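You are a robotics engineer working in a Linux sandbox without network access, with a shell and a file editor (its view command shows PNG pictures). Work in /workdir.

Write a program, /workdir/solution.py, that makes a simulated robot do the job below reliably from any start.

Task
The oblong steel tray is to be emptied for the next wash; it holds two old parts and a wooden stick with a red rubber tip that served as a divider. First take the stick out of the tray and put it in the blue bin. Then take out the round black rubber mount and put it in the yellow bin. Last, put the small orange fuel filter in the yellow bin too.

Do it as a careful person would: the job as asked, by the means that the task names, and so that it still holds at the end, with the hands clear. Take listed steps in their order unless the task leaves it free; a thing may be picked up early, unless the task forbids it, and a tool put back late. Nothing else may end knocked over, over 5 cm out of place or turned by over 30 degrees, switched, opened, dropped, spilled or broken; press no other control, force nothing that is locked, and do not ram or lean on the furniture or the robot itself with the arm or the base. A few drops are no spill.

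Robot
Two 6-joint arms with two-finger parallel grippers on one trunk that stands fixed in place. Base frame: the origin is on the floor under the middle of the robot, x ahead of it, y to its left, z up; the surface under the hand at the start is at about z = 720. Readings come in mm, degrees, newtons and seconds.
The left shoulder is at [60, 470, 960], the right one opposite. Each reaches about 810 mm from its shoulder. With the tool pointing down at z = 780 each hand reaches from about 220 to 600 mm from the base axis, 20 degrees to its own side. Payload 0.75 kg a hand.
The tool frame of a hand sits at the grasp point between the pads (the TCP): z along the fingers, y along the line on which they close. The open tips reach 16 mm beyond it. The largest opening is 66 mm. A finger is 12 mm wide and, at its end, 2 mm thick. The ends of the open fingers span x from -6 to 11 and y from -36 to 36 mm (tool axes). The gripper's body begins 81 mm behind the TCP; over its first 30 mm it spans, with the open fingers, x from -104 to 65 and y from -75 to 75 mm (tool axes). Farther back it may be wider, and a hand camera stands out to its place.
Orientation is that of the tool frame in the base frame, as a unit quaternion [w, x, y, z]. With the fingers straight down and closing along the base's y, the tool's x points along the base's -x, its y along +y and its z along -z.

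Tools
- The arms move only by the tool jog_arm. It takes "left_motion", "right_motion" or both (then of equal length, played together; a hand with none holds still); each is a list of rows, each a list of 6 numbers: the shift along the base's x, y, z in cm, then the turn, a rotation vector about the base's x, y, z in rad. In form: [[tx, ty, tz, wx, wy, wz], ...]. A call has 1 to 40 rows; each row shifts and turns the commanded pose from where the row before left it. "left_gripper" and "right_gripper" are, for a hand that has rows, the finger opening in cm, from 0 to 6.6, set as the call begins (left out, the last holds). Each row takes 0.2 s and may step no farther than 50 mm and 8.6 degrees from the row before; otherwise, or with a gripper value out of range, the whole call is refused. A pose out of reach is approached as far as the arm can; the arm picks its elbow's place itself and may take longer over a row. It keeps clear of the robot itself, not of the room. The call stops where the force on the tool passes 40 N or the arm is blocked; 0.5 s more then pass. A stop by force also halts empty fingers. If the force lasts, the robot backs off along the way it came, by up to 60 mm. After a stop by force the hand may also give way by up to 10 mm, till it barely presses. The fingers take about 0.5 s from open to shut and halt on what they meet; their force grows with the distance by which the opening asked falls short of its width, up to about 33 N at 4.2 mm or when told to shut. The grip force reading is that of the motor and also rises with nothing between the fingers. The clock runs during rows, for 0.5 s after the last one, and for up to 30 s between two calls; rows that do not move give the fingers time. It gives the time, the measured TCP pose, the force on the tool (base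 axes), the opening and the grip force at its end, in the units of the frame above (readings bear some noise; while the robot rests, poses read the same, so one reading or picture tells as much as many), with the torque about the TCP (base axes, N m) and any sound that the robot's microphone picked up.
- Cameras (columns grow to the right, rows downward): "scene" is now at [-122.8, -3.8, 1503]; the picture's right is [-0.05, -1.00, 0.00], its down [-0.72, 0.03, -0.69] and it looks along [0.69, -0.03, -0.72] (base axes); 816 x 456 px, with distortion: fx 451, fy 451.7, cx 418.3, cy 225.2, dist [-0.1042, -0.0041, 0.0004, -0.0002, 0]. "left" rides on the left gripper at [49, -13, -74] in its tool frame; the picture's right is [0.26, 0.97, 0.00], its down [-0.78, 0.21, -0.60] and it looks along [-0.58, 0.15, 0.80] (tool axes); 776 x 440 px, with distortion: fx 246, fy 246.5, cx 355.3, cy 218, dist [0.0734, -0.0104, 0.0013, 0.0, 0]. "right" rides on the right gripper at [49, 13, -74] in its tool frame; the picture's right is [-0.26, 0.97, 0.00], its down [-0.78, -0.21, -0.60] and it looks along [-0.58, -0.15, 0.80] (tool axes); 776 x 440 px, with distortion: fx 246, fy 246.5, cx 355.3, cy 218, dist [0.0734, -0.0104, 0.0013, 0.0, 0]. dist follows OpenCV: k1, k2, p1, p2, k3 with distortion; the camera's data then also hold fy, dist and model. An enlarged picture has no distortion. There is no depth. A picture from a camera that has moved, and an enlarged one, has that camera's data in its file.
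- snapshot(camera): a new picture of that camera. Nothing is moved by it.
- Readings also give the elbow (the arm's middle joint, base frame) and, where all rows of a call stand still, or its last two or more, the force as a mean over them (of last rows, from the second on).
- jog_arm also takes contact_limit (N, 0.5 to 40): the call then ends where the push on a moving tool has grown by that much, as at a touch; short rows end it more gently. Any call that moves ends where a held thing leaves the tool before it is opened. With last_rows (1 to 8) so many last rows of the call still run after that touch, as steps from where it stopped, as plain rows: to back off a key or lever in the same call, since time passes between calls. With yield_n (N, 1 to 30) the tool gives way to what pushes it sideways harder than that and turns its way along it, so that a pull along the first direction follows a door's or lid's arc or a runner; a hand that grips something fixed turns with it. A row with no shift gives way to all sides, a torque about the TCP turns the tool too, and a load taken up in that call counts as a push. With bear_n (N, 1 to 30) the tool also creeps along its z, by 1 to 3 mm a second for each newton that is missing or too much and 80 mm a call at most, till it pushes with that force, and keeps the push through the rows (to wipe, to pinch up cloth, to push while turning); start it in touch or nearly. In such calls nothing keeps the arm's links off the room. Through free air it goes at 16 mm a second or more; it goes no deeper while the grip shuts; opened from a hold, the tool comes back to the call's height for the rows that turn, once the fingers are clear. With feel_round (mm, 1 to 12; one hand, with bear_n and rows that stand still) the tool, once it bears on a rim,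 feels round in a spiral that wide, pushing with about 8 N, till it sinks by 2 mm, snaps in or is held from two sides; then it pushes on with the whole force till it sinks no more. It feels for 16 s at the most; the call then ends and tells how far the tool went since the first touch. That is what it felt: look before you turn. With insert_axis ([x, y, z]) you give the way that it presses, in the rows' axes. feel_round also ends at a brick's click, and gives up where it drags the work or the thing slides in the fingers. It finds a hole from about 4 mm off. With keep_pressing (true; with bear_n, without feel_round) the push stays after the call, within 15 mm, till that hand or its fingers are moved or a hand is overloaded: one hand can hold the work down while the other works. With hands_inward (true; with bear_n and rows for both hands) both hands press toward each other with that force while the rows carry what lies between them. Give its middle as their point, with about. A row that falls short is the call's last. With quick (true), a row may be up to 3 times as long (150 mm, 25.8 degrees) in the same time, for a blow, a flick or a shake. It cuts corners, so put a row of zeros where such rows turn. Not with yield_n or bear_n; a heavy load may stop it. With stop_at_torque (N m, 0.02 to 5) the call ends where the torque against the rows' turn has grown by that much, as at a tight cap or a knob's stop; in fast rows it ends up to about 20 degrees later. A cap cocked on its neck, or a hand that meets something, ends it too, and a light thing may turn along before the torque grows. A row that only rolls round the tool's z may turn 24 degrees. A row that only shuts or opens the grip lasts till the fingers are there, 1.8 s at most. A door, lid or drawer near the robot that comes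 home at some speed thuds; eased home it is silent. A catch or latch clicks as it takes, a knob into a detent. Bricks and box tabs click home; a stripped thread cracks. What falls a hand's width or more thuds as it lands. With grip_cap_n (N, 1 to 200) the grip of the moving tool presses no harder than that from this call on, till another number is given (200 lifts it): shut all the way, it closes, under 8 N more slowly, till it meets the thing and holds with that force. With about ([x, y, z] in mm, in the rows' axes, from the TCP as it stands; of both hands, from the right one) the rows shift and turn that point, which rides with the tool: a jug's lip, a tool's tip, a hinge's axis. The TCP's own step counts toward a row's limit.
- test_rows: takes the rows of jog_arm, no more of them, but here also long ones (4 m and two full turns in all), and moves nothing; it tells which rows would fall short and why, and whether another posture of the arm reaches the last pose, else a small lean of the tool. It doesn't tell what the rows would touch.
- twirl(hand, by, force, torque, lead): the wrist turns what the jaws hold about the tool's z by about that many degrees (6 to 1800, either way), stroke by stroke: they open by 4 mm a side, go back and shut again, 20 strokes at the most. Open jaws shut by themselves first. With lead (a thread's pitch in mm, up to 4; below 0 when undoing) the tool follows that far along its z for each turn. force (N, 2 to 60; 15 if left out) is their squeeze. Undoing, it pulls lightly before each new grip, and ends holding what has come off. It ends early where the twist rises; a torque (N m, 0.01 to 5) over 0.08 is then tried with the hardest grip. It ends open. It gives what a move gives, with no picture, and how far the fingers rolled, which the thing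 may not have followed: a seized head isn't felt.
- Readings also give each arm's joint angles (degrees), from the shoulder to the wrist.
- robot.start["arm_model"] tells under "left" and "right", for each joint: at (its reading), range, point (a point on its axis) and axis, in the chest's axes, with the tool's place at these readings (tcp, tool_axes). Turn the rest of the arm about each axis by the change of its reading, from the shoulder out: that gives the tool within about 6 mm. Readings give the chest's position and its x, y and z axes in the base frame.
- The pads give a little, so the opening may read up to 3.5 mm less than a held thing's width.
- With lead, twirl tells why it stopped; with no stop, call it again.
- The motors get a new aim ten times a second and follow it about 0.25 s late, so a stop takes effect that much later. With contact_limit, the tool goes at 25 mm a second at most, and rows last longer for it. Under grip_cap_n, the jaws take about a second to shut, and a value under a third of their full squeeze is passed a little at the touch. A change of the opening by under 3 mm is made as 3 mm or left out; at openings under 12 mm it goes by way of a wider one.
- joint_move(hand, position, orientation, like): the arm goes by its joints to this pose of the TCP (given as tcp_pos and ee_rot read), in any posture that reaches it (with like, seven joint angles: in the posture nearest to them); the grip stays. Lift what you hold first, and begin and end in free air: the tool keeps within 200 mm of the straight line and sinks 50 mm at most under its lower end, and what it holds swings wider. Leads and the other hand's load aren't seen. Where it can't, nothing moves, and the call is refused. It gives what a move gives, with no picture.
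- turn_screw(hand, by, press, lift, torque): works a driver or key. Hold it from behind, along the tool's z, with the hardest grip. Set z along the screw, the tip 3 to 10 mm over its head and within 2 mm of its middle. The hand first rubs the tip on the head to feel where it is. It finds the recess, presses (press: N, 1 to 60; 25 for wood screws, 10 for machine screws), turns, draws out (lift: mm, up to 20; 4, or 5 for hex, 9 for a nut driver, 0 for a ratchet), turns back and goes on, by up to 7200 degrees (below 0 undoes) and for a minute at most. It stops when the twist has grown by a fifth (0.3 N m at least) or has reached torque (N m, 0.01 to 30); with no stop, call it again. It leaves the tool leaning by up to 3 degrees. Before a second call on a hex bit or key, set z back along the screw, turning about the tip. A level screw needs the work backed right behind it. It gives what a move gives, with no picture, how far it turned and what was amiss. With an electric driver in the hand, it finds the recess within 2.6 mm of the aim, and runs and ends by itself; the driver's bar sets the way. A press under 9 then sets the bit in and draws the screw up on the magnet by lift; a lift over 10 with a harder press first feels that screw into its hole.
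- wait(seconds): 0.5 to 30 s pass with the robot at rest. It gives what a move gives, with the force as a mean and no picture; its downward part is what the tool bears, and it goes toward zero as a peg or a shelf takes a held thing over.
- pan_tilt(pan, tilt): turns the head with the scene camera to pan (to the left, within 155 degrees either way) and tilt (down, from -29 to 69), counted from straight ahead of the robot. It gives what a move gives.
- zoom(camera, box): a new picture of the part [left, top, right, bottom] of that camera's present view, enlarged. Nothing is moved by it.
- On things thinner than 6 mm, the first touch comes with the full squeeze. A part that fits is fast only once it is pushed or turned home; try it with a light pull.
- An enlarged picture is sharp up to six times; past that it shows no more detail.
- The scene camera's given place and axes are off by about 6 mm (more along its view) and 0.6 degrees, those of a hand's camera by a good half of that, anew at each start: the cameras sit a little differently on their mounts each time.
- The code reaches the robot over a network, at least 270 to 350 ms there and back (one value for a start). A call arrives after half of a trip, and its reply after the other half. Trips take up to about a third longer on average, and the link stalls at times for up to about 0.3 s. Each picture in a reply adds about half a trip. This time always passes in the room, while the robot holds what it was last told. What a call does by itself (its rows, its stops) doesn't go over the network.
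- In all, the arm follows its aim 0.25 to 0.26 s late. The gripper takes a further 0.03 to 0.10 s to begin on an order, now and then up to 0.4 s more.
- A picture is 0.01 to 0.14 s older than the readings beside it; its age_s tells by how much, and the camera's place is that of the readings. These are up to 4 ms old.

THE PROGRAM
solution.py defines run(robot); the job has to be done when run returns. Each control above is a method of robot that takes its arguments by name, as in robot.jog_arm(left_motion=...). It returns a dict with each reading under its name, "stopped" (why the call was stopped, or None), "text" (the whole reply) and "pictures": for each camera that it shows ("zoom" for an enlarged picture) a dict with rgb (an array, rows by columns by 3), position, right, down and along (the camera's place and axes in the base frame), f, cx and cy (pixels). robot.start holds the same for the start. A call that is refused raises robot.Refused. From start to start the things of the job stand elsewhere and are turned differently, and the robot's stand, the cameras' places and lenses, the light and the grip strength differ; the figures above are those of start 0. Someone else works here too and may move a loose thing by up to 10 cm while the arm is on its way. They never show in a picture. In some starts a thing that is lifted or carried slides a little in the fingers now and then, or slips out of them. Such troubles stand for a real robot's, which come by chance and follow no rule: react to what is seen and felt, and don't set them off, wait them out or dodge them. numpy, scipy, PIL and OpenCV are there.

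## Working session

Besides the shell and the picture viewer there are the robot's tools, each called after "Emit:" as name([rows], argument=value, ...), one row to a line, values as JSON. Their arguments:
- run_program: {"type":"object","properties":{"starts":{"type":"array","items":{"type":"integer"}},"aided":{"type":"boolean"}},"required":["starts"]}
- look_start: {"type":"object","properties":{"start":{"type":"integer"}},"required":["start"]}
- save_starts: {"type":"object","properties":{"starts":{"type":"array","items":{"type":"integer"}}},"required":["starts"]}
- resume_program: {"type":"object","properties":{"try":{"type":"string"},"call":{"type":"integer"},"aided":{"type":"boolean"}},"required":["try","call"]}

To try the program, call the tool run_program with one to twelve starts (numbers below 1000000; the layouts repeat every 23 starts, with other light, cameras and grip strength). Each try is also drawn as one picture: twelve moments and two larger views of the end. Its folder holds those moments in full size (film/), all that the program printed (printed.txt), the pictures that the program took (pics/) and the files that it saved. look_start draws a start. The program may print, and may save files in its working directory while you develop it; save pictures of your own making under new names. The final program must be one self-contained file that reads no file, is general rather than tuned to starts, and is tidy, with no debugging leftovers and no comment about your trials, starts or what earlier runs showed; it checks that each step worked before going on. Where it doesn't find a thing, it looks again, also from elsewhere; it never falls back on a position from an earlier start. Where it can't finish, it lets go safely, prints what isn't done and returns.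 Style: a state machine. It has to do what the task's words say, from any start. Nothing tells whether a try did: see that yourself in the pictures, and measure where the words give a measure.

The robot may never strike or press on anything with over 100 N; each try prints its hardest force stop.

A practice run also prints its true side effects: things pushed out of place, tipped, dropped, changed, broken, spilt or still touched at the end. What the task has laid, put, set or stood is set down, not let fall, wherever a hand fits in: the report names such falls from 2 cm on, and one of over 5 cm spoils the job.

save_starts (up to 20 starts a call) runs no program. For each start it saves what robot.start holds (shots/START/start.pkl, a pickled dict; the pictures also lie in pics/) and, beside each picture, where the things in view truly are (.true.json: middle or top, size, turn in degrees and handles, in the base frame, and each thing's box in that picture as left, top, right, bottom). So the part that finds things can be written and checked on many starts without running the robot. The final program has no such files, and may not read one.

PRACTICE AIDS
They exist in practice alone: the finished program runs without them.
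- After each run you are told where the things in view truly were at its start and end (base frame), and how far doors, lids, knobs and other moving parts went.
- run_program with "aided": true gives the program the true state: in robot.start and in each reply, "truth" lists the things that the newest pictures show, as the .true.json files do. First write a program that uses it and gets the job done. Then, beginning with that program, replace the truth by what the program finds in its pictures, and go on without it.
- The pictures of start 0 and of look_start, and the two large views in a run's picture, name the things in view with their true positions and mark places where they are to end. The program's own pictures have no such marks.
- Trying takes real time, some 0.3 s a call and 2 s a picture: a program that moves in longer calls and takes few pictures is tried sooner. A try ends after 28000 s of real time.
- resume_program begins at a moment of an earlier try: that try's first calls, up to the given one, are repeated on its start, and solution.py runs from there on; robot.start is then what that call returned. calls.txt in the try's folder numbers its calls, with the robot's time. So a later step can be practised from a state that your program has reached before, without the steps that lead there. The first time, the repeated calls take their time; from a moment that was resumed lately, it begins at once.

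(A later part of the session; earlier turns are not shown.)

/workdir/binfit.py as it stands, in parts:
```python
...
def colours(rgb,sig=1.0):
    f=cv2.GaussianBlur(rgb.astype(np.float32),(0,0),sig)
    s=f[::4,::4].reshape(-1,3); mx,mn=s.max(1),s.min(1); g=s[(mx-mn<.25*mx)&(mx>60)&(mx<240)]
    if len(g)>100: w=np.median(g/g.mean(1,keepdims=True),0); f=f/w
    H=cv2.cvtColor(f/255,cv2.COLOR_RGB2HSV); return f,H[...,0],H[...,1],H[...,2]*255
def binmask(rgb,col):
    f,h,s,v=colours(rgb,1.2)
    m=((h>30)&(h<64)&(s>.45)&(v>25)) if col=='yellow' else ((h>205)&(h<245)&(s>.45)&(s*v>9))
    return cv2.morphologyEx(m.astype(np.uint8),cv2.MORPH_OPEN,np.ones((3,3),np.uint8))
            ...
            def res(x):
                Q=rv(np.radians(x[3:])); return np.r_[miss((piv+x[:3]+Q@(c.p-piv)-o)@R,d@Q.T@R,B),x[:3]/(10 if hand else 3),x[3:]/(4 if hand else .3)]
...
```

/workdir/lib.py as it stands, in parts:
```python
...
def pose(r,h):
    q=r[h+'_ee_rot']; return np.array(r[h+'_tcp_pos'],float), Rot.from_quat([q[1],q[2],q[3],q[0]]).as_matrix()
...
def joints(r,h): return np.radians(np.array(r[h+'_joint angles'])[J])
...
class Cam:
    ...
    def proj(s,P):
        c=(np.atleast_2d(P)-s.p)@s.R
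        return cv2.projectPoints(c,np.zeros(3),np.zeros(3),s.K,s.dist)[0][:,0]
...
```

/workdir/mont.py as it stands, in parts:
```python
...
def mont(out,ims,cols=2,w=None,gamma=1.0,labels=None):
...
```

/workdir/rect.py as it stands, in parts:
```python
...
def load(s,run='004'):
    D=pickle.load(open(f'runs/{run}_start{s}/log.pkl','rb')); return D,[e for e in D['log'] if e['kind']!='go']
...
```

View /workdir/v/m.png

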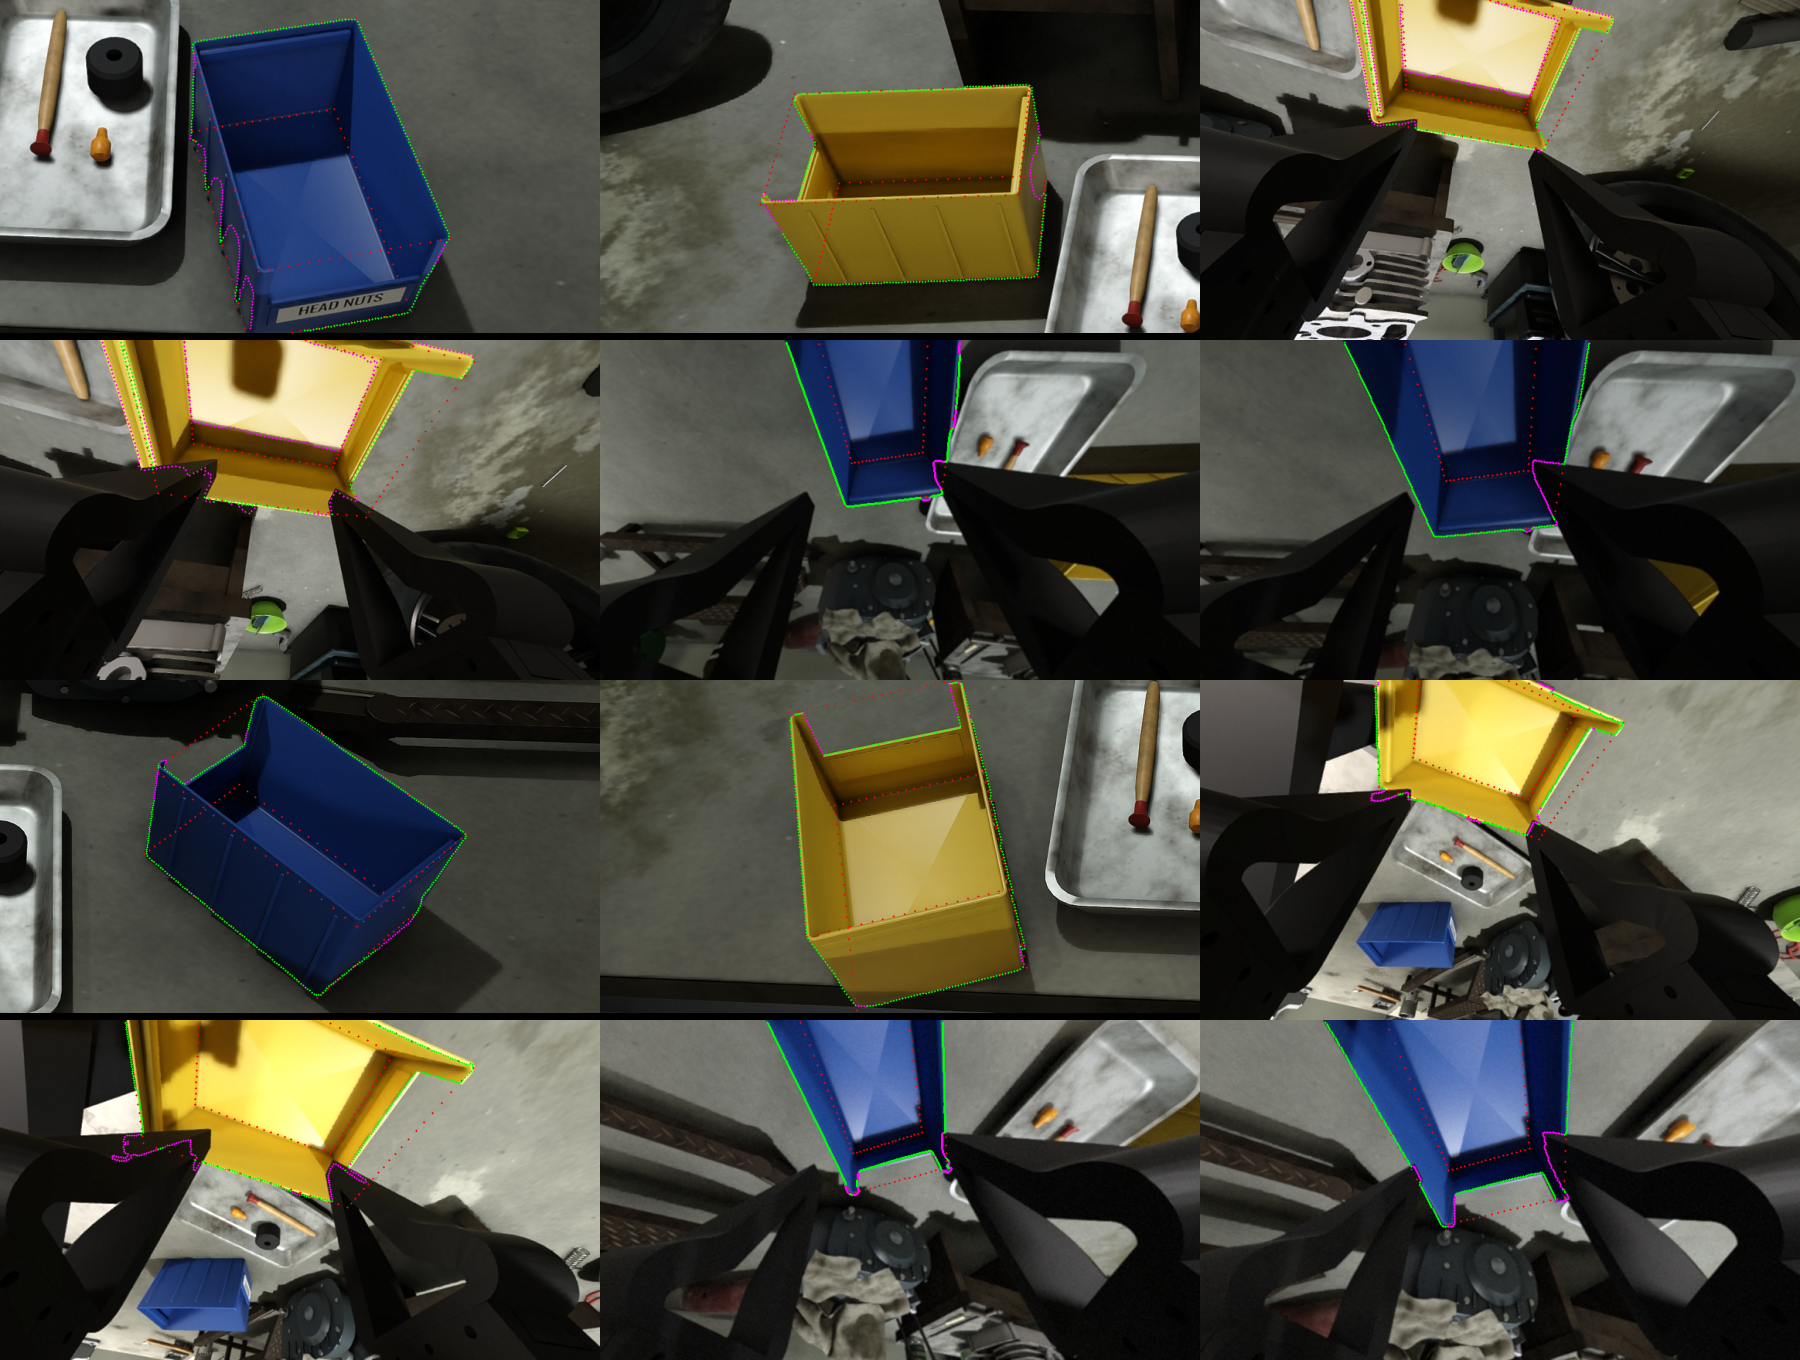

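```bash
cd /workdir; cat > calib.py <<'E'
from binfit import *
from scipy.ndimage import map_coordinates
def rim(a=149.5,b=93.5,r=31,n=160):
    P=[];N=[]
    for k,(sx,sy) in enumerate(((1,1),(-1,1),(-1,-1),(1,-1))):
        for t in np.linspace(0,np.pi/2,6)+k*np.pi/2:
            P.append([sx*(a-r)+r*np.cos(t),sy*(b-r)+r*np.sin(t)]);N.append([np.cos(t),np.sin(t)])
    for s in(1,-1):
        for x in np.linspace(r-a,a-r,30): P.append([x,s*b]);N.append([0,s])
        for y in np.linspace(r-b,b-r,18): P.append([s*a,y]);N.append([s,0])
    return np.c_[P,np.full(len(P),761.)],np.c_[N,np.zeros(len(N))]
def moved(c,piv,x):
    k=Cam.__new__(Cam);k.__dict__.update(c.__dict__);Q=rv(np.radians(x[3:]));k.p=piv+x[:3]+Q@(c.p-piv);k.R=Q@c.R;return k
def world(T,W=None):
    W=dict(W or {})
    for t in T:
        n=t['name'].split()[-1]
        if n=='bin':n='yellow' if t['centre'][1]>100 else 'blue'
        W[n]=t
    return W
def fitview(c,piv,W,x0=None,hand=True):
    f,h,s,v=colours(c.rgb,1.); L=np.log(f.mean(2)+20)
    tray=np.r_[W['tray']['centre'][:2],0]; P,N=rim(); P=P+tray
    st=np.array(W['stick']['centre']); ya=np.radians(W['stick']['yaw']+90); ax=np.array([np.cos(ya),np.sin(ya),0])
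    warm=cv2.GaussianBlur(np.clip((f[...,0]-f[...,2])/(f[...,0]+25),0,.25),(0,0),1); yel=binmask(c.rgb,'yellow'); 
    n,lab,stt,_=cv2.connectedComponentsWithStats(yel); yel=(stt[:,4]>6000)[lab]&(lab>0); warm=warm*~yel
    blu=binmask(c.rgb,'blue').astype(np.float32); yel=yel.astype(np.float32)
    S=st+np.linspace(-85,80,25)[:,None]*ax; S=np.vstack([S,np.array(W['filter']['centre'])+np.linspace(-10,10,5)[:,None]*ax]); side=np.cross(ax,[0,0,1])
    G=[]
    for k,m in(('yellow',yel),('blue',blu)):
        b=W[k];R=rv([0,0,np.radians(b['yaw'])]);o=np.r_[b['centre'][:2],720]
        G.append((m,np.array([[x,y,z] for x in(-66,66) for y in np.linspace(-108,108,5) for z in(10,115)])@R.T+o))
    def samp(img,X,pts):
        Q=Rot.from_rotvec(np.radians(X[:,3:])).as_matrix(); p=piv+X[:,:3]+Q@(c.p-piv); cc=np.einsum('nkj,nji->nki',pts[None]-p[:,None],Q@c.R)
        z=np.maximum(cc[...,2],1); a,b=cc[...,0]/z,cc[...,1]/z; r2=np.minimum(a*a+b*b,4); g=1+c.dist[0]*r2+c.dist[1]*r2*r2
        return cv2.remap(img.astype(np.float32),(c.K[0,0]*a*g+c.K[0,2]).astype(np.float32),(c.K[1,1]*b*g+c.K[1,2]).astype(np.float32),cv2.INTER_LINEAR,borderValue=np.nan)
    rng=np.random.default_rng(0); sd=np.array([6,6,6,3.5,3.5,3.5]) if hand else np.array([5,5,5,.5,.5,.5]); best=None
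    for rep in range(3):
        mu=np.zeros(6);C=np.diag(sd**2)
        for it in range(24):
            X=rng.multivariate_normal(mu,C,800); w=max(5,14-it)
            ce=samp(L,X,P); sc=np.nansum(np.clip(ce-samp(L,X,P+N*(w+1)),-.1,.3)+np.clip(ce-samp(L,X,P-N*(w+1)),-.1,.2),1)*2
            sc+=np.nansum(samp(warm,X,S)-.5*(samp(warm,X,S+side*(w+6))+samp(warm,X,S-side*(w+6))),1)*8
            for m,g in G: sc+=np.nansum(samp(m,X,g)-.5,1)*.5
            sc-=.3*((X/sd)**2).sum(1); el=X[np.argsort(-sc)[:50]]; mu=el.mean(0); C=np.cov(el.T)*1.4+np.diag((sd*.01)**2)
        if best is None or sc.max()>best[0]:best=(sc.max(),mu)
    k=moved(c,piv,best[1]); im=c.rgb[...,::-1].copy()
    Pv=np.vstack([P,S]);Pv=Pv[(Pv-k.p)@k.R[:,2]>20]
    for u in k.proj(Pv):
        if abs(u).max()<2000:cv2.circle(im,tuple(np.round(u).astype(int)),1,(0,0,255),-1)
    return best[1],best[0],im
if __name__=='__main__':
    np.set_printoptions(precision=1,suppress=True,linewidth=200); out=[];res=[]
    for s in(0,1,2,3,7,8):
        D,E=load(s); W=world(D['start']['truth'])
        E=[dict(tag='start',c=h,pic=D['start']['pictures'][h],r=D['start'],truth=[]) for h in('left','right')]+E
        for e in E:
            W=world(e['truth'],W)
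            if e['tag'] not in('start','stick','mount','tray','things') or e['tag']=='things':continue
            c=Cam(e['pic']);hand=e['c']!='scene'; piv,Rt=pose(e['r'],e['c']) if hand else (c.p,np.eye(3))
            x,sc,im=fitview(c,piv,W,hand=hand); res.append((s,e['c'],e['tag'],x,sc))
            q=np.degrees(joints(e['r'],e['c'])).astype(int) if hand else ''
            print(s,e['c'],e['tag'],int(piv[2]),x,'sc %.0f'%sc,'toolE',x[3:]@Rt,q)
            if s==8:out.append(im)
    mont('v/m.png',out,3,w=600)
E
time python3 calib.py
```

```text
0 left start 1072 [ 0.3 -0.7 -7.4 -0.2  3.1  2.1] sc 102 toolE [ 0.2  3.2 -2.1] [40  6 80  0 94 40]
0 right start 1058 [-2.7 15.  -4.7  1.5 -6.1  3.3] sc 110 toolE [-1.5 -6.1 -3.2] [60 17 66  0 96 60]
0 scene tray 1490 [ 9.5  0.1 -8.4  0.1  0.2 -0.4] sc 179 toolE [ 0.1  0.2 -0.4] 
0 left stick 920 [-8.4  1.   0.4  1.4  1.9  1.8] sc 116 toolE [-1.4  1.9 -1.8] [45 40 55  0 84 45]
0 left stick 864 [-11.4   6.4  -0.2  -0.1   0.6   1.2] sc 105 toolE [ 0.1  0.6 -1.2] [45 43 61  0 75 45]
0 left stick 813 [-8.9  8.1  0.2 -0.8  1.2  1.5] sc 94 toolE [ 0.8  1.2 -1.5] [45 46 64  0 68 45]
0 left stick 780 [-6.1  7.3 -0.1 -0.2  1.3  1.4] sc 85 toolE [ 0.2  1.3 -1.4] [45 49 65  0 64 45]
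0 left mount 897 [-10.   10.2  -2.9  -0.7   0.8   2.3] sc 82 toolE [ 0.7  0.  -2.4] [47 51 40  0 78  2]
0 left mount 852 [-5.1  6.5 -2.2  0.2  1.4  3.3] sc 77 toolE [ 0.3  1.1 -3.4] [47 52 45  0 71  2]
0 left mount 811 [-5.4  8.1 -0.1 -0.4  1.8  2.7] sc 67 toolE [ 1.1  0.9 -3. ] [47 55 48  0 65  2]
0 right tray 932 [-1.9 10.4 -0.7  2.4 -5.3  3.2] sc 135 toolE [ 2.3 -5.3 -3.3] [61 53 27  0 98 13]
0 right tray 857 [-1.1 13.1  0.9  1.6 -5.4  4.9] sc 126 toolE [ 3.  -4.7 -4.9] [61 53 43  0 84 13]
0 right tray 814 [-0.3 15.8  3.8  1.2 -4.8  4.4] sc 122 toolE [ 2.7 -4.1 -4.4] [61 55 47  0 77 13]
1 left start 1140 [ -2.8 -14.1  -7.1  -0.9  -4.   -2.7] sc 135 toolE [ 0.9 -4.   2.7] [ 48  -4  79   0 105  48]
1 right start 1067 [  8.4   6.1 -13.2  -2.2  -2.8   4.3] sc 110 toolE [ 2.3 -2.9 -4.3] [ 61  22  56   0 101  61]
1 scene tray 1490 [18.7  2.2 -9.   0.2 -0.1  0.1] sc 177 toolE [ 0.2 -0.1  0.1] 
1 left stick 917 [-7.6 -5.8 -0.5 -1.2 -4.1 -3.7] sc 117 toolE [ 1.2 -4.1  3.8] [37 41 54  0 84 38]
1 left stick 861 [-8.8 -6.9  0.2 -1.3 -4.4 -4.4] sc 104 toolE [ 1.3 -4.4  4.4] [37 43 60  0 75 38]
1 left stick 813 [-8.4 -9.1  1.  -0.6 -4.2 -4.9] sc 95 toolE [ 0.6 -4.2  4.9] [37 47 63  0 68 38]
1 left stick 777 [-8.  -9.3  1.6 -0.7 -4.  -4.8] sc 89 toolE [ 0.7 -4.   4.8] [37 50 64  0 64 38]
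1 left mount 895 [-0.9 -0.5  2.2 -1.2 -2.2 -4.3] sc 72 toolE [ 0.1 -2.4  4.3] [40 51 40  0 79 -4]
1 left mount 850 [-6.4  0.1  4.  -2.1 -3.2 -5.1] sc 70 toolE [ 0.1 -3.8  5.2] [40 52 46  0 71 -4]
1 left mount 810 [-10.7  -4.7   4.3  -0.7  -4.   -4.6] sc 64 toolE [-1.4 -3.4  4.9] [40 55 49  0 65 -4]
1 right tray 930 [  3.    3.  -10.7  -3.2  -4.    4.8] sc 138 toolE [ 3.3  0.2 -6.2] [59 53 32  1 75 11]
1 right tray 859 [ 0.7  4.7 -9.1 -3.6 -4.2  5.4] sc 122 toolE [ 3.4  0.4 -6.9] [59 53 44  1 62 11]
1 right tray 816 [ -2.1   4.9 -10.4  -3.1  -4.3   5.6] sc 107 toolE [ 3.1  0.  -7.1] [59 56 47  1 56 11]
2 left start 1030 [ -5.8 -11.8  -4.    1.6  -2.3   0.7] sc 108 toolE [-1.6 -2.3 -0.7] [41  9 83  0 87 41]
2 right start 1091 [  4.5   1.4 -11.5   2.9   1.6  -0.4] sc 122 toolE [-2.9  1.6  0.4] [ 59  14  65   0 101  59]
2 scene tray 1489 [ 6.7 -0.9 -3.6  0.   0.1  0. ] sc 182 toolE [0.  0.1 0. ] 
2 left stick 919 [-10.7  -1.3  -3.5  -0.1  -3.    0.4] sc 109 toolE [ 0.1 -3.  -0.2] [41 45 46  0 82 41]
2 left stick 860 [-8.7 -1.2 -4.4  0.3 -3.5 -0.7] sc 106 toolE [-0.3 -3.5  0.7] [41 53 42  0 83 41]
2 left stick 814 [-8.2  1.1 -3.8 -0.7 -3.2 -0.9] sc 94 toolE [ 0.7 -3.2  0.9] [41 55 46  0 77 41]
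2 left stick 778 [-11.1   1.2  -2.9  -0.8  -3.6  -1.9] sc 84 toolE [ 0.8 -3.6  1.9] [41 58 48  0 72 41]
2 left mount 871 [-4.8  1.  -3.1 -0.9 -2.3  0.7] sc 66 toolE [-1.1 -2.3 -0.3] [43 54 40  0 68  0]
2 left mount 847 [ 1.1  1.9 -2.9 -1.1 -1.  -0.2] sc 63 toolE [ 0.1 -1.4  0.1] [44 54 45  0 60 -1]
2 left mount 812 [-1.   3.   0.1 -1.2 -0.1 -1.1] sc 60 toolE [ 1.1 -0.9  0.8] [44 56 48  0 55 -1]
2 right tray 928 [ 3.4  3.8 -9.4  3.3  0.8 -1.4] sc 137 toolE [-2.6 -2.   1.7] [57 50 34  0 86  9]
2 right tray 863 [ 6.6  5.5 -4.9  2.6  1.4 -1.8] sc 132 toolE [-2.5 -1.   2.1] [57 51 46  0 74  9]
2 right tray 813 [ 5.1  5.1 -4.4  2.6  1.2 -2. ] sc 118 toolE [-2.3 -1.2  2.3] [57 54 50  0 67  9]
3 left start 1140 [ -6.  -14.1  -1.4  -0.9   0.8   4.5] sc 115 toolE [ 0.9  0.8 -4.5] [ 48  -2  77   0 105  48]
3 right start 1059 [-4.3  6.2 -4.5  5.2  5.6 -2.2] sc 113 toolE [-5.2  5.7  2.1] [ 61  25  53   0 101  61]
3 scene tray 1490 [ 18.7  -1.5 -12.1  -0.1   0.    0.2] sc 175 toolE [-0.1  0.   0.2] 
3 left stick 916 [-5.4 -2.  -1.  -2.2  0.9  5.8] sc 109 toolE [ 2.3  0.9 -5.8] [45 39 57  0 83 45]
3 left stick 861 [-11.    3.1  -0.2  -4.2  -0.6   5.2] sc 91 toolE [ 4.2 -0.7 -5.2] [45 43 61  0 74 45]
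3 left stick 811 [-9.5  0.4  1.7 -3.3 -0.2  4.7] sc 94 toolE [ 3.3 -0.3 -4.7] [45 46 65  0 67 45]
3 left stick 776 [-10.   -1.1   2.2  -2.5  -0.4   4.8] sc 90 toolE [ 2.5 -0.4 -4.8] [45 49 66  0 63 45]
3 left mount 896 [-3.8  7.9  2.9 -3.9  2.8  4.6] sc 76 toolE [ 3.9 -0.9 -5.3] [47 52 38  0 80  2]
3 left mount 851 [-3.9  4.6  3.4 -3.2  2.7  4.3] sc 73 toolE [ 3.4 -0.4 -5. ] [47 53 44  0 72  2]
3 left mount 811 [-2.4  2.4  6.9 -2.9  4.2  5.5] sc 67 toolE [ 4.   0.8 -6.3] [47 55 48  0 66  2]
3 right tray 937 [-8.4  1.6 -2.   5.2  5.5 -3. ] sc 143 toolE [-7.5 -0.3  3.1] [61 53 27  0 97 13]
3 right tray 863 [-6.8  4.2  1.2  4.5  5.6 -4.1] sc 128 toolE [-7.1  0.3  4.1] [61 52 44  0 83 13]
3 right tray 814 [-8.4  5.6  0.4  4.6  5.  -5.4] sc 123 toolE [-6.8 -0.2  5.4] [61 55 48  0 76 13]
7 left start 1030 [-3.4 -2.7 -6.2 -1.8  0.8  2.9] sc 145 toolE [ 1.8  0.8 -2.9] [51 13 78  0 89 51]
7 right start 1073 [ 5.8  3.1 -8.8  0.8 -1.2 -0.5] sc 97 toolE [-0.8 -1.2  0.5] [59  9 74  0 96 59]
7 scene tray 1490 [ 17.5   0.3 -12.7   0.    0.6  -0. ] sc 175 toolE [ 0.   0.6 -0. ] 
7 left stick 919 [-0.4  1.3  1.8 -2.1  1.7  3. ] sc 112 toolE [ 1.9  1.5 -3.3] [41 45 47  0 81 41]
7 left stick 861 [-7.6  2.   3.8 -2.2 -0.1  2.5] sc 106 toolE [ 2.2 -0.1 -2.5] [41 53 42  0 84 41]
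7 left stick 814 [-8.3  4.3  2.5 -2.8 -1.   1.3] sc 94 toolE [ 2.8 -1.  -1.3] [41 56 46  0 76 41]
7 left stick 779 [-3.   1.3  5.7 -2.   1.3  3.4] sc 89 toolE [ 2.   1.3 -3.4] [41 58 48  0 72 41]
7 left mount 871 [-6.2  2.6  0.8 -2.5 -0.7  3.6] sc 70 toolE [ 0.2 -2.4 -3.7] [43 54 39  1 68 -1]
7 left mount 845 [-5.4  3.3  2.3 -2.5 -0.4  3.7] sc 64 toolE [ 0.2 -2.1 -4. ] [43 54 45  1 60 -1]
7 left mount 813 [-3.3  3.4  2.5 -2.2  0.1  3.4] sc 57 toolE [ 0.3 -1.6 -3.8] [43 56 49  1 55 -1]
7 right tray 927 [ 2.   3.3 -3.9  0.8 -1.1 -0.9] sc 139 toolE [ 0.4 -1.4  0.8] [57 51 34  0 86  9]
7 right tray 861 [ 0.6  5.4 -2.  -0.1 -1.4 -0.5] sc 132 toolE [ 1.2 -0.9  0.3] [57 51 45  0 74  9]
7 right tray 812 [-2.3  5.6 -3.4  0.2 -2.  -0.8] sc 119 toolE [ 1.4 -1.5  0.6] [57 54 49  0 67  9]
8 left start 1100 [ -0.4  -8.9 -11.8   3.9  -4.1   0.1] sc 136 toolE [-3.9 -4.1 -0.2] [ 59  12  66   0 102  59]
8 right start 1030 [ 2.6  2.2 -9.8 -2.2 -0.4 -2.1] sc 104 toolE [ 2.2 -0.4  2.2] [50 11 81  0 88 50]
8 scene tray 1491 [24.3  3.2 -8.3 -1.2  0.4  0.1] sc 165 toolE [-1.2  0.4  0.1] 
8 left stick 918 [-5.2 -4.9 -7.1  4.5 -3.3 -1.3] sc 101 toolE [-4.4 -3.2  1.9] [48 44 47  0 81 48]
8 left stick 860 [-5.1  0.3 -7.6  3.1 -4.  -2.1] sc 101 toolE [-3.1 -4.   2.1] [48 53 42  0 84 48]
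8 left stick 815 [-9.5  0.8 -6.   2.7 -4.9 -3.5] sc 94 toolE [-2.6 -4.8  3.6] [48 55 47  0 77 48]
8 left stick 778 [-4.7 -0.9 -5.7  3.8 -4.  -3.9] sc 88 toolE [-3.8 -4.   3.9] [48 58 48  0 72 48]
8 left mount 881 [-0.2  8.9 -5.1  1.6 -0.9 -2.7] sc 68 toolE [-0.9  0.7  3.1] [50 54 37  0 70  5]
8 left mount 844 [-10.4   4.4  -7.2   2.5  -4.1  -2.4] sc 69 toolE [-3.7 -1.   3.9] [50 55 44  1 61  5]
8 left mount 813 [-9.5  1.  -6.4  3.8 -3.5 -1.5] sc 60 toolE [-4.3  0.4  3.2] [50 57 46  1 56  4]
8 right tray 930 [ 5.9  1.2 -7.4 -3.3 -0.1 -1.8] sc 143 toolE [2.3 2.4 1.9] [59 38 57  0 84 11]
8 right tray 862 [ -0.3   0.1 -11.1  -2.9  -1.6  -2.4] sc 130 toolE [3.1 1.  2.4] [59 41 64  0 73 11]
8 right tray 813 [ 2.3 -3.8 -7.3 -2.3 -0.7 -1.5] sc 120 toolE [2.1 1.3 1.5] [59 45 67  0 67 11]
real	2m20.394s
user	2m19.779s
sys	0m0.940s
```

```bash
cd /workdir && ls && cat lib.py && cat binfit.py && cat calib.py
```

```text
__pycache__
binfit.py
calib.py
col.py
fric.py
grid.py
lib.py
lst.py
mont.py
pics
rect.py
runs
shots
solution.py
start0
v
vlog.py
import numpy as np, cv2, pickle, json
from scipy.spatial.transform import Rotation as Rot
def unit(v): v=np.asarray(v,float); return v/np.linalg.norm(v)
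def rv(v): return Rot.from_rotvec(v).as_matrix()
def log(R): return Rot.from_matrix(R).as_rotvec()
def pose(r,h):
    q=r[h+'_ee_rot']; return np.array(r[h+'_tcp_pos'],float), Rot.from_quat([q[1],q[2],q[3],q[0]]).as_matrix()
J=[0,1,3,4,5,6]
class Kin:
    def __init__(s,start,h):
        m=start['arm_model'][h]
        s.at=np.radians(np.array(m['at'])[J]); s.pt=np.array(m['point'])[J]+start['chest position']; s.ax=np.array([unit(a) for a in np.array(m['axis'])[J]])
        s.p0=np.array(m['tcp'])+start['chest position']; s.R0=Rot.from_matrix(np.array(m['tool_axes']).T).as_matrix()
        s.rng=np.radians(np.array(m['range'])[J])
    def fk(s,q):
        R=np.eye(3);t=np.zeros(3);ax=[];pt=[]
        for i in range(6):
            ax.append(R@s.ax[i]);pt.append(R@s.pt[i]+t)
            Q=rv(s.ax[i]*(q[i]-s.at[i])); t=t+R@(s.pt[i]-Q@s.pt[i]);R=R@Q
        p=R@s.p0+t;ax=np.array(ax);pt=np.array(pt)
        return p,R@s.R0,np.vstack([np.cross(ax,p-pt).T,ax.T])
    def ik(s,p,R,q):
        q=q.copy()
        for _ in range(30):
            a,A,Jm=s.fk(q); e=np.r_[p-a,log(R@A.T)]
            d=np.linalg.lstsq(Jm,e,rcond=None)[0]; q+=np.clip(d,-.3,.3)
            if abs(d).max()<1e-6:break
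        return q
def joints(r,h): return np.radians(np.array(r[h+'_joint angles'])[J])
def tool(yaw,tilt=0,az=0):
    """yaw 0: tool x along -x; tilt: fingers lean out toward azimuth az"""
    R=rv([0,0,np.radians(yaw)])@np.diag([-1.,1,-1]); a=np.radians(az)
    return rv(np.array([np.sin(a),-np.cos(a),0])*np.radians(tilt))@R
class Cam:
    def __init__(s,d):
        s.p=np.array(d['position'],float); s.R=Rot.from_matrix(np.array([d['right'],d['down'],d['along']]).T).as_matrix()
        s.K=np.array([[d['f'],0,d['cx']],[0,d.get('fy',d['f']),d['cy']],[0,0,1.]]); s.dist=np.array(d.get('dist',[0.]*5),float); s.rgb=d.get('rgb')
    def proj(s,P):
        c=(np.atleast_2d(P)-s.p)@s.R
        return cv2.projectPoints(c,np.zeros(3),np.zeros(3),s.K,s.dist)[0][:,0]
    def ray(s,uv):
        n=cv2.undistortPoints(np.atleast_2d(np.array(uv,float))[:,None],s.K,s.dist)[:,0]
        return np.c_[n,np.ones(len(n))]@s.R.T
    def plane(s,uv,z):
        d=s.ray(uv); return s.p+d*((z-s.p[2])/d[:,2])[:,None]
def loadcam(f):
    d=json.load(open(f[:-4]+'.json')); d['rgb']=cv2.imread(f)[...,::-1].copy(); return Cam(d)
class Dev:
    def __init__(s,robot):
        s.robot=robot; s.r=robot.start; s.kin={h:Kin(robot.start,h) for h in('left','right')}; s.cmd={h:pose(s.r,h) for h in s.kin}; s.log=[]
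    def go(s,h,p,R=None,step=30,grip=None,hold=0,**k):
        p0,R0=s.cmd[h]; R=R0 if R is None else R; p=np.array(p,float)
        w=log(R@R0.T); n=int(max(1,np.ceil(np.linalg.norm(p-p0)/step),np.ceil(np.linalg.norm(w)/.13)))
        a={h+'_motion':[list(np.r_[(p-p0)/10/n,w/n])]*n+[[0.]*6]*hold}
        if grip is not None:a[h+'_gripper']=grip/10
        s.r=s.robot.jog_arm(**a,**k); s.cmd[h]=(p,R)
        if s.r['stopped'] or 'short' in s.r['text']: print('STOP',s.r['stopped'],[l for l in s.r['text'].split('\n') if 'short' in l]); s.cmd[h]=pose(s.r,h)
        s.log.append(dict(kind='go',h=h,cmd=(p,R),r={k:v for k,v in s.r.items() if k!='pictures'}))
        return s.r
    def snap(s,c,tag=''):
        r=s.robot.snapshot(camera=c); s.log.append(dict(kind='snap',c=c,tag=tag,pic=r['pictures'][c],truth=r.get('truth'),r={k:v for k,v in s.r.items() if k!='pictures'})); return r['pictures'][c]
    def zoom(s,c,box,tag=''):
        r=s.robot.zoom(camera=c,box=[int(b) for b in box]); s.log.append(dict(kind='zoom',c=c,tag=tag,pic=r['pictures']['zoom'],truth=r.get('truth'),r={k:v for k,v in s.r.items() if k!='pictures'})); return r['pictures']['zoom']
    def save(s): pickle.dump(dict(start=s.robot.start,log=s.log),open('log.pkl','wb'))
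from rect import *
from scipy.optimize import least_squares
def colours(rgb,sig=1.0):
    f=cv2.GaussianBlur(rgb.astype(np.float32),(0,0),sig)
    s=f[::4,::4].reshape(-1,3); mx,mn=s.max(1),s.min(1); g=s[(mx-mn<.25*mx)&(mx>60)&(mx<240)]
    if len(g)>100: w=np.median(g/g.mean(1,keepdims=True),0); f=f/w
    H=cv2.cvtColor(f/255,cv2.COLOR_RGB2HSV); return f,H[...,0],H[...,1],H[...,2]*255
def binmask(rgb,col):
    f,h,s,v=colours(rgb,1.2)
    m=((h>30)&(h<64)&(s>.45)&(v>25)) if col=='yellow' else ((h>205)&(h<245)&(s>.45)&(s*v>9))
    return cv2.morphologyEx(m.astype(np.uint8),cv2.MORPH_OPEN,np.ones((3,3),np.uint8))
def outline(m):
    cs,_=cv2.findContours(m,cv2.RETR_EXTERNAL,cv2.CHAIN_APPROX_NONE); c=max(cs,key=cv2.contourArea)[:,0]
    c=c[(c[:,0]>2)&(c[:,1]>2)&(c[:,0]<m.shape[1]-3)&(c[:,1]<m.shape[0]-3)]
    return c[::max(1,len(c)//300)]
def pieces(a=(75,117.5,125,72,114,70)):
    W,L,H,w,l,n=a
    return np.array([[[0,0,n/2],[w,l,n/2]],[[W-4,0,H-20],[4,L,20]],[[4-W,0,H-20],[4,L,20]],[[0,L-4,H-20],[W,4,20]],[[w-3,0,60],[3,l,60]],[[3-w,0,60],[3,l,60]],[[0,l-3,60],[w,3,60]]])
def miss(o,d,B):
    n=np.cross(d[:,None,:],np.eye(3)); n/=np.linalg.norm(n,axis=2,keepdims=True)
    return (np.abs(n@(B[:,0]-o).T)-np.abs(n)@B[:,1].T).max(1).min(1)
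def draw(c,o,R,im,col=(0,0,255)):
    for z,w,l in((0,72,114),(125,75,117.5)):
        Q=np.array([[w,-l,z],[w,l,z],[-w,l,z],[-w,-l,z],[w,-l,z]])
        P=np.vstack([np.linspace(a,b,20) for a,b in zip(Q,Q[1:])])@R.T+o; P=P[(P-c.p)@c.R[:,2]>20]
        for u in c.proj(P): 
            if abs(u).max()<2000:cv2.circle(im,tuple(u.astype(int)),1,col,-1)
if __name__=='__main__':
    np.set_printoptions(precision=1,suppress=True,linewidth=200); out=[]
    for s in(0,1,2,3,7,8):
        D,E=load(s)
        for e in E:
            if e['tag'] not in('blue','yellow'):continue
            bins=sorted([t for t in e['truth'] if 'bin' in t['name']],key=lambda t:t['centre'][1]); b=bins[0 if e['tag']=='blue' else -1]
            R=rv([0,0,np.radians(b['yaw'])]); o=np.array(b['centre'][:2]+[720.]); c=Cam(e['pic'])
            pts=outline(binmask(c.rgb,e['tag'])); d=c.ray(pts); hand=e['c']!='scene'
            piv=pose(e['r'],e['c'])[0] if hand else c.p; B=pieces()
            def res(x):
                Q=rv(np.radians(x[3:])); return np.r_[miss((piv+x[:3]+Q@(c.p-piv)-o)@R,d@Q.T@R,B),x[:3]/(10 if hand else 3),x[3:]/(4 if hand else .3)]
            x=np.zeros(6)
            for fs in(10,3,1): x=least_squares(res,x,loss='cauchy',f_scale=fs,x_scale=[3,3,3,1,1,1]).x
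            r=res(x)[:-6]
            extra=''
            if hand: Rt=pose(e['r'],e['c'])[1]; extra=f"toolE {x[3:]@Rt} q {np.degrees(joints(e['r'],e['c'])).astype(int)}"
            print(s,e['c'],e['tag'],x,'inl %.2f'%np.mean(abs(r)<2),extra)
            Q=rv(np.radians(x[3:])); c.p=piv+x[:3]+Q@(c.p-piv); c.R=Q@c.R
            im=c.rgb[...,::-1].copy(); draw(c,o,R,im)
            for u,k in zip(pts,r): cv2.circle(im,tuple(u),1,(0,255,0) if abs(k)<2 else (255,0,255),-1)
            if s in(1,7):out.append(im)
    mont('v/m.png',out,3,w=600)
from binfit import *
from scipy.ndimage import map_coordinates
def rim(a=149.5,b=93.5,r=31,n=160):
    P=[];N=[]
    for k,(sx,sy) in enumerate(((1,1),(-1,1),(-1,-1),(1,-1))):
        for t in np.linspace(0,np.pi/2,6)+k*np.pi/2:
            P.append([sx*(a-r)+r*np.cos(t),sy*(b-r)+r*np.sin(t)]);N.append([np.cos(t),np.sin(t)])
    for s in(1,-1):
        for x in np.linspace(r-a,a-r,30): P.append([x,s*b]);N.append([0,s])
        for y in np.linspace(r-b,b-r,18): P.append([s*a,y]);N.append([s,0])
    return np.c_[P,np.full(len(P),761.)],np.c_[N,np.zeros(len(N))]
def moved(c,piv,x):
    k=Cam.__new__(Cam);k.__dict__.update(c.__dict__);Q=rv(np.radians(x[3:]));k.p=piv+x[:3]+Q@(c.p-piv);k.R=Q@c.R;return k
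def world(T,W=None):
    W=dict(W or {})
    for t in T:
        n=t['name'].split()[-1]
        if n=='bin':n='yellow' if t['centre'][1]>100 else 'blue'
        W[n]=t
    return W
def fitview(c,piv,W,x0=None,hand=True):
    f,h,s,v=colours(c.rgb,1.); L=np.log(f.mean(2)+20)
    tray=np.r_[W['tray']['centre'][:2],0]; P,N=rim(); P=P+tray
    st=np.array(W['stick']['centre']); ya=np.radians(W['stick']['yaw']+90); ax=np.array([np.cos(ya),np.sin(ya),0])
    warm=cv2.GaussianBlur(np.clip((f[...,0]-f[...,2])/(f[...,0]+25),0,.25),(0,0),1); yel=binmask(c.rgb,'yellow'); 
    n,lab,stt,_=cv2.connectedComponentsWithStats(yel); yel=(stt[:,4]>6000)[lab]&(lab>0); warm=warm*~yel
    blu=binmask(c.rgb,'blue').astype(np.float32); yel=yel.astype(np.float32)
    S=st+np.linspace(-85,80,25)[:,None]*ax; S=np.vstack([S,np.array(W['filter']['centre'])+np.linspace(-10,10,5)[:,None]*ax]); side=np.cross(ax,[0,0,1])
    G=[]
    for k,m in(('yellow',yel),('blue',blu)):
        b=W[k];R=rv([0,0,np.radians(b['yaw'])]);o=np.r_[b['centre'][:2],720]
        G.append((m,np.array([[x,y,z] for x in(-66,66) for y in np.linspace(-108,108,5) for z in(10,115)])@R.T+o))
    def samp(img,X,pts):
        Q=Rot.from_rotvec(np.radians(X[:,3:])).as_matrix(); p=piv+X[:,:3]+Q@(c.p-piv); cc=np.einsum('nkj,nji->nki',pts[None]-p[:,None],Q@c.R)
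        z=np.maximum(cc[...,2],1); a,b=cc[...,0]/z,cc[...,1]/z; r2=np.minimum(a*a+b*b,4); g=1+c.dist[0]*r2+c.dist[1]*r2*r2
        return cv2.remap(img.astype(np.float32),(c.K[0,0]*a*g+c.K[0,2]).astype(np.float32),(c.K[1,1]*b*g+c.K[1,2]).astype(np.float32),cv2.INTER_LINEAR,borderValue=np.nan)
    rng=np.random.default_rng(0); sd=np.array([6,6,6,3.5,3.5,3.5]) if hand else np.array([5,5,5,.5,.5,.5]); best=None
    for rep in range(3):
        mu=np.zeros(6);C=np.diag(sd**2)
        for it in range(24):
            X=rng.multivariate_normal(mu,C,800); w=max(5,14-it)
            ce=samp(L,X,P); sc=np.nansum(np.clip(ce-samp(L,X,P+N*(w+1)),-.1,.3)+np.clip(ce-samp(L,X,P-N*(w+1)),-.1,.2),1)*2
            sc+=np.nansum(samp(warm,X,S)-.5*(samp(warm,X,S+side*(w+6))+samp(warm,X,S-side*(w+6))),1)*8
            for m,g in G: sc+=np.nansum(samp(m,X,g)-.5,1)*.5
            sc-=.3*((X/sd)**2).sum(1); el=X[np.argsort(-sc)[:50]]; mu=el.mean(0); C=np.cov(el.T)*1.4+np.diag((sd*.01)**2)
        if best is None or sc.max()>best[0]:best=(sc.max(),mu)
    k=moved(c,piv,best[1]); im=c.rgb[...,::-1].copy()
    Pv=np.vstack([P,S]);Pv=Pv[(Pv-k.p)@k.R[:,2]>20]
    for u in k.proj(Pv):
        if abs(u).max()<2000:cv2.circle(im,tuple(np.round(u).astype(int)),1,(0,0,255),-1)
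    return best[1],best[0],im
if __name__=='__main__':
    np.set_printoptions(precision=1,suppress=True,linewidth=200); out=[];res=[]
    for s in(0,1,2,3,7,8):
        D,E=load(s); W=world(D['start']['truth'])
        E=[dict(tag='start',c=h,pic=D['start']['pictures'][h],r=D['start'],truth=[]) for h in('left','right')]+E
        for e in E:
            W=world(e['truth'],W)
            if e['tag'] not in('start','stick','mount','tray','things') or e['tag']=='things':continue
            c=Cam(e['pic']);hand=e['c']!='scene'; piv,Rt=pose(e['r'],e['c']) if hand else (c.p,np.eye(3))
            x,sc,im=fitview(c,piv,W,hand=hand); res.append((s,e['c'],e['tag'],x,sc))
            q=np.degrees(joints(e['r'],e['c'])).astype(int) if hand else ''
            print(s,e['c'],e['tag'],int(piv[2]),x,'sc %.0f'%sc,'toolE',x[3:]@Rt,q)
            if s==8:out.append(im)
    mont('v/m.png',out,3,w=600)
```

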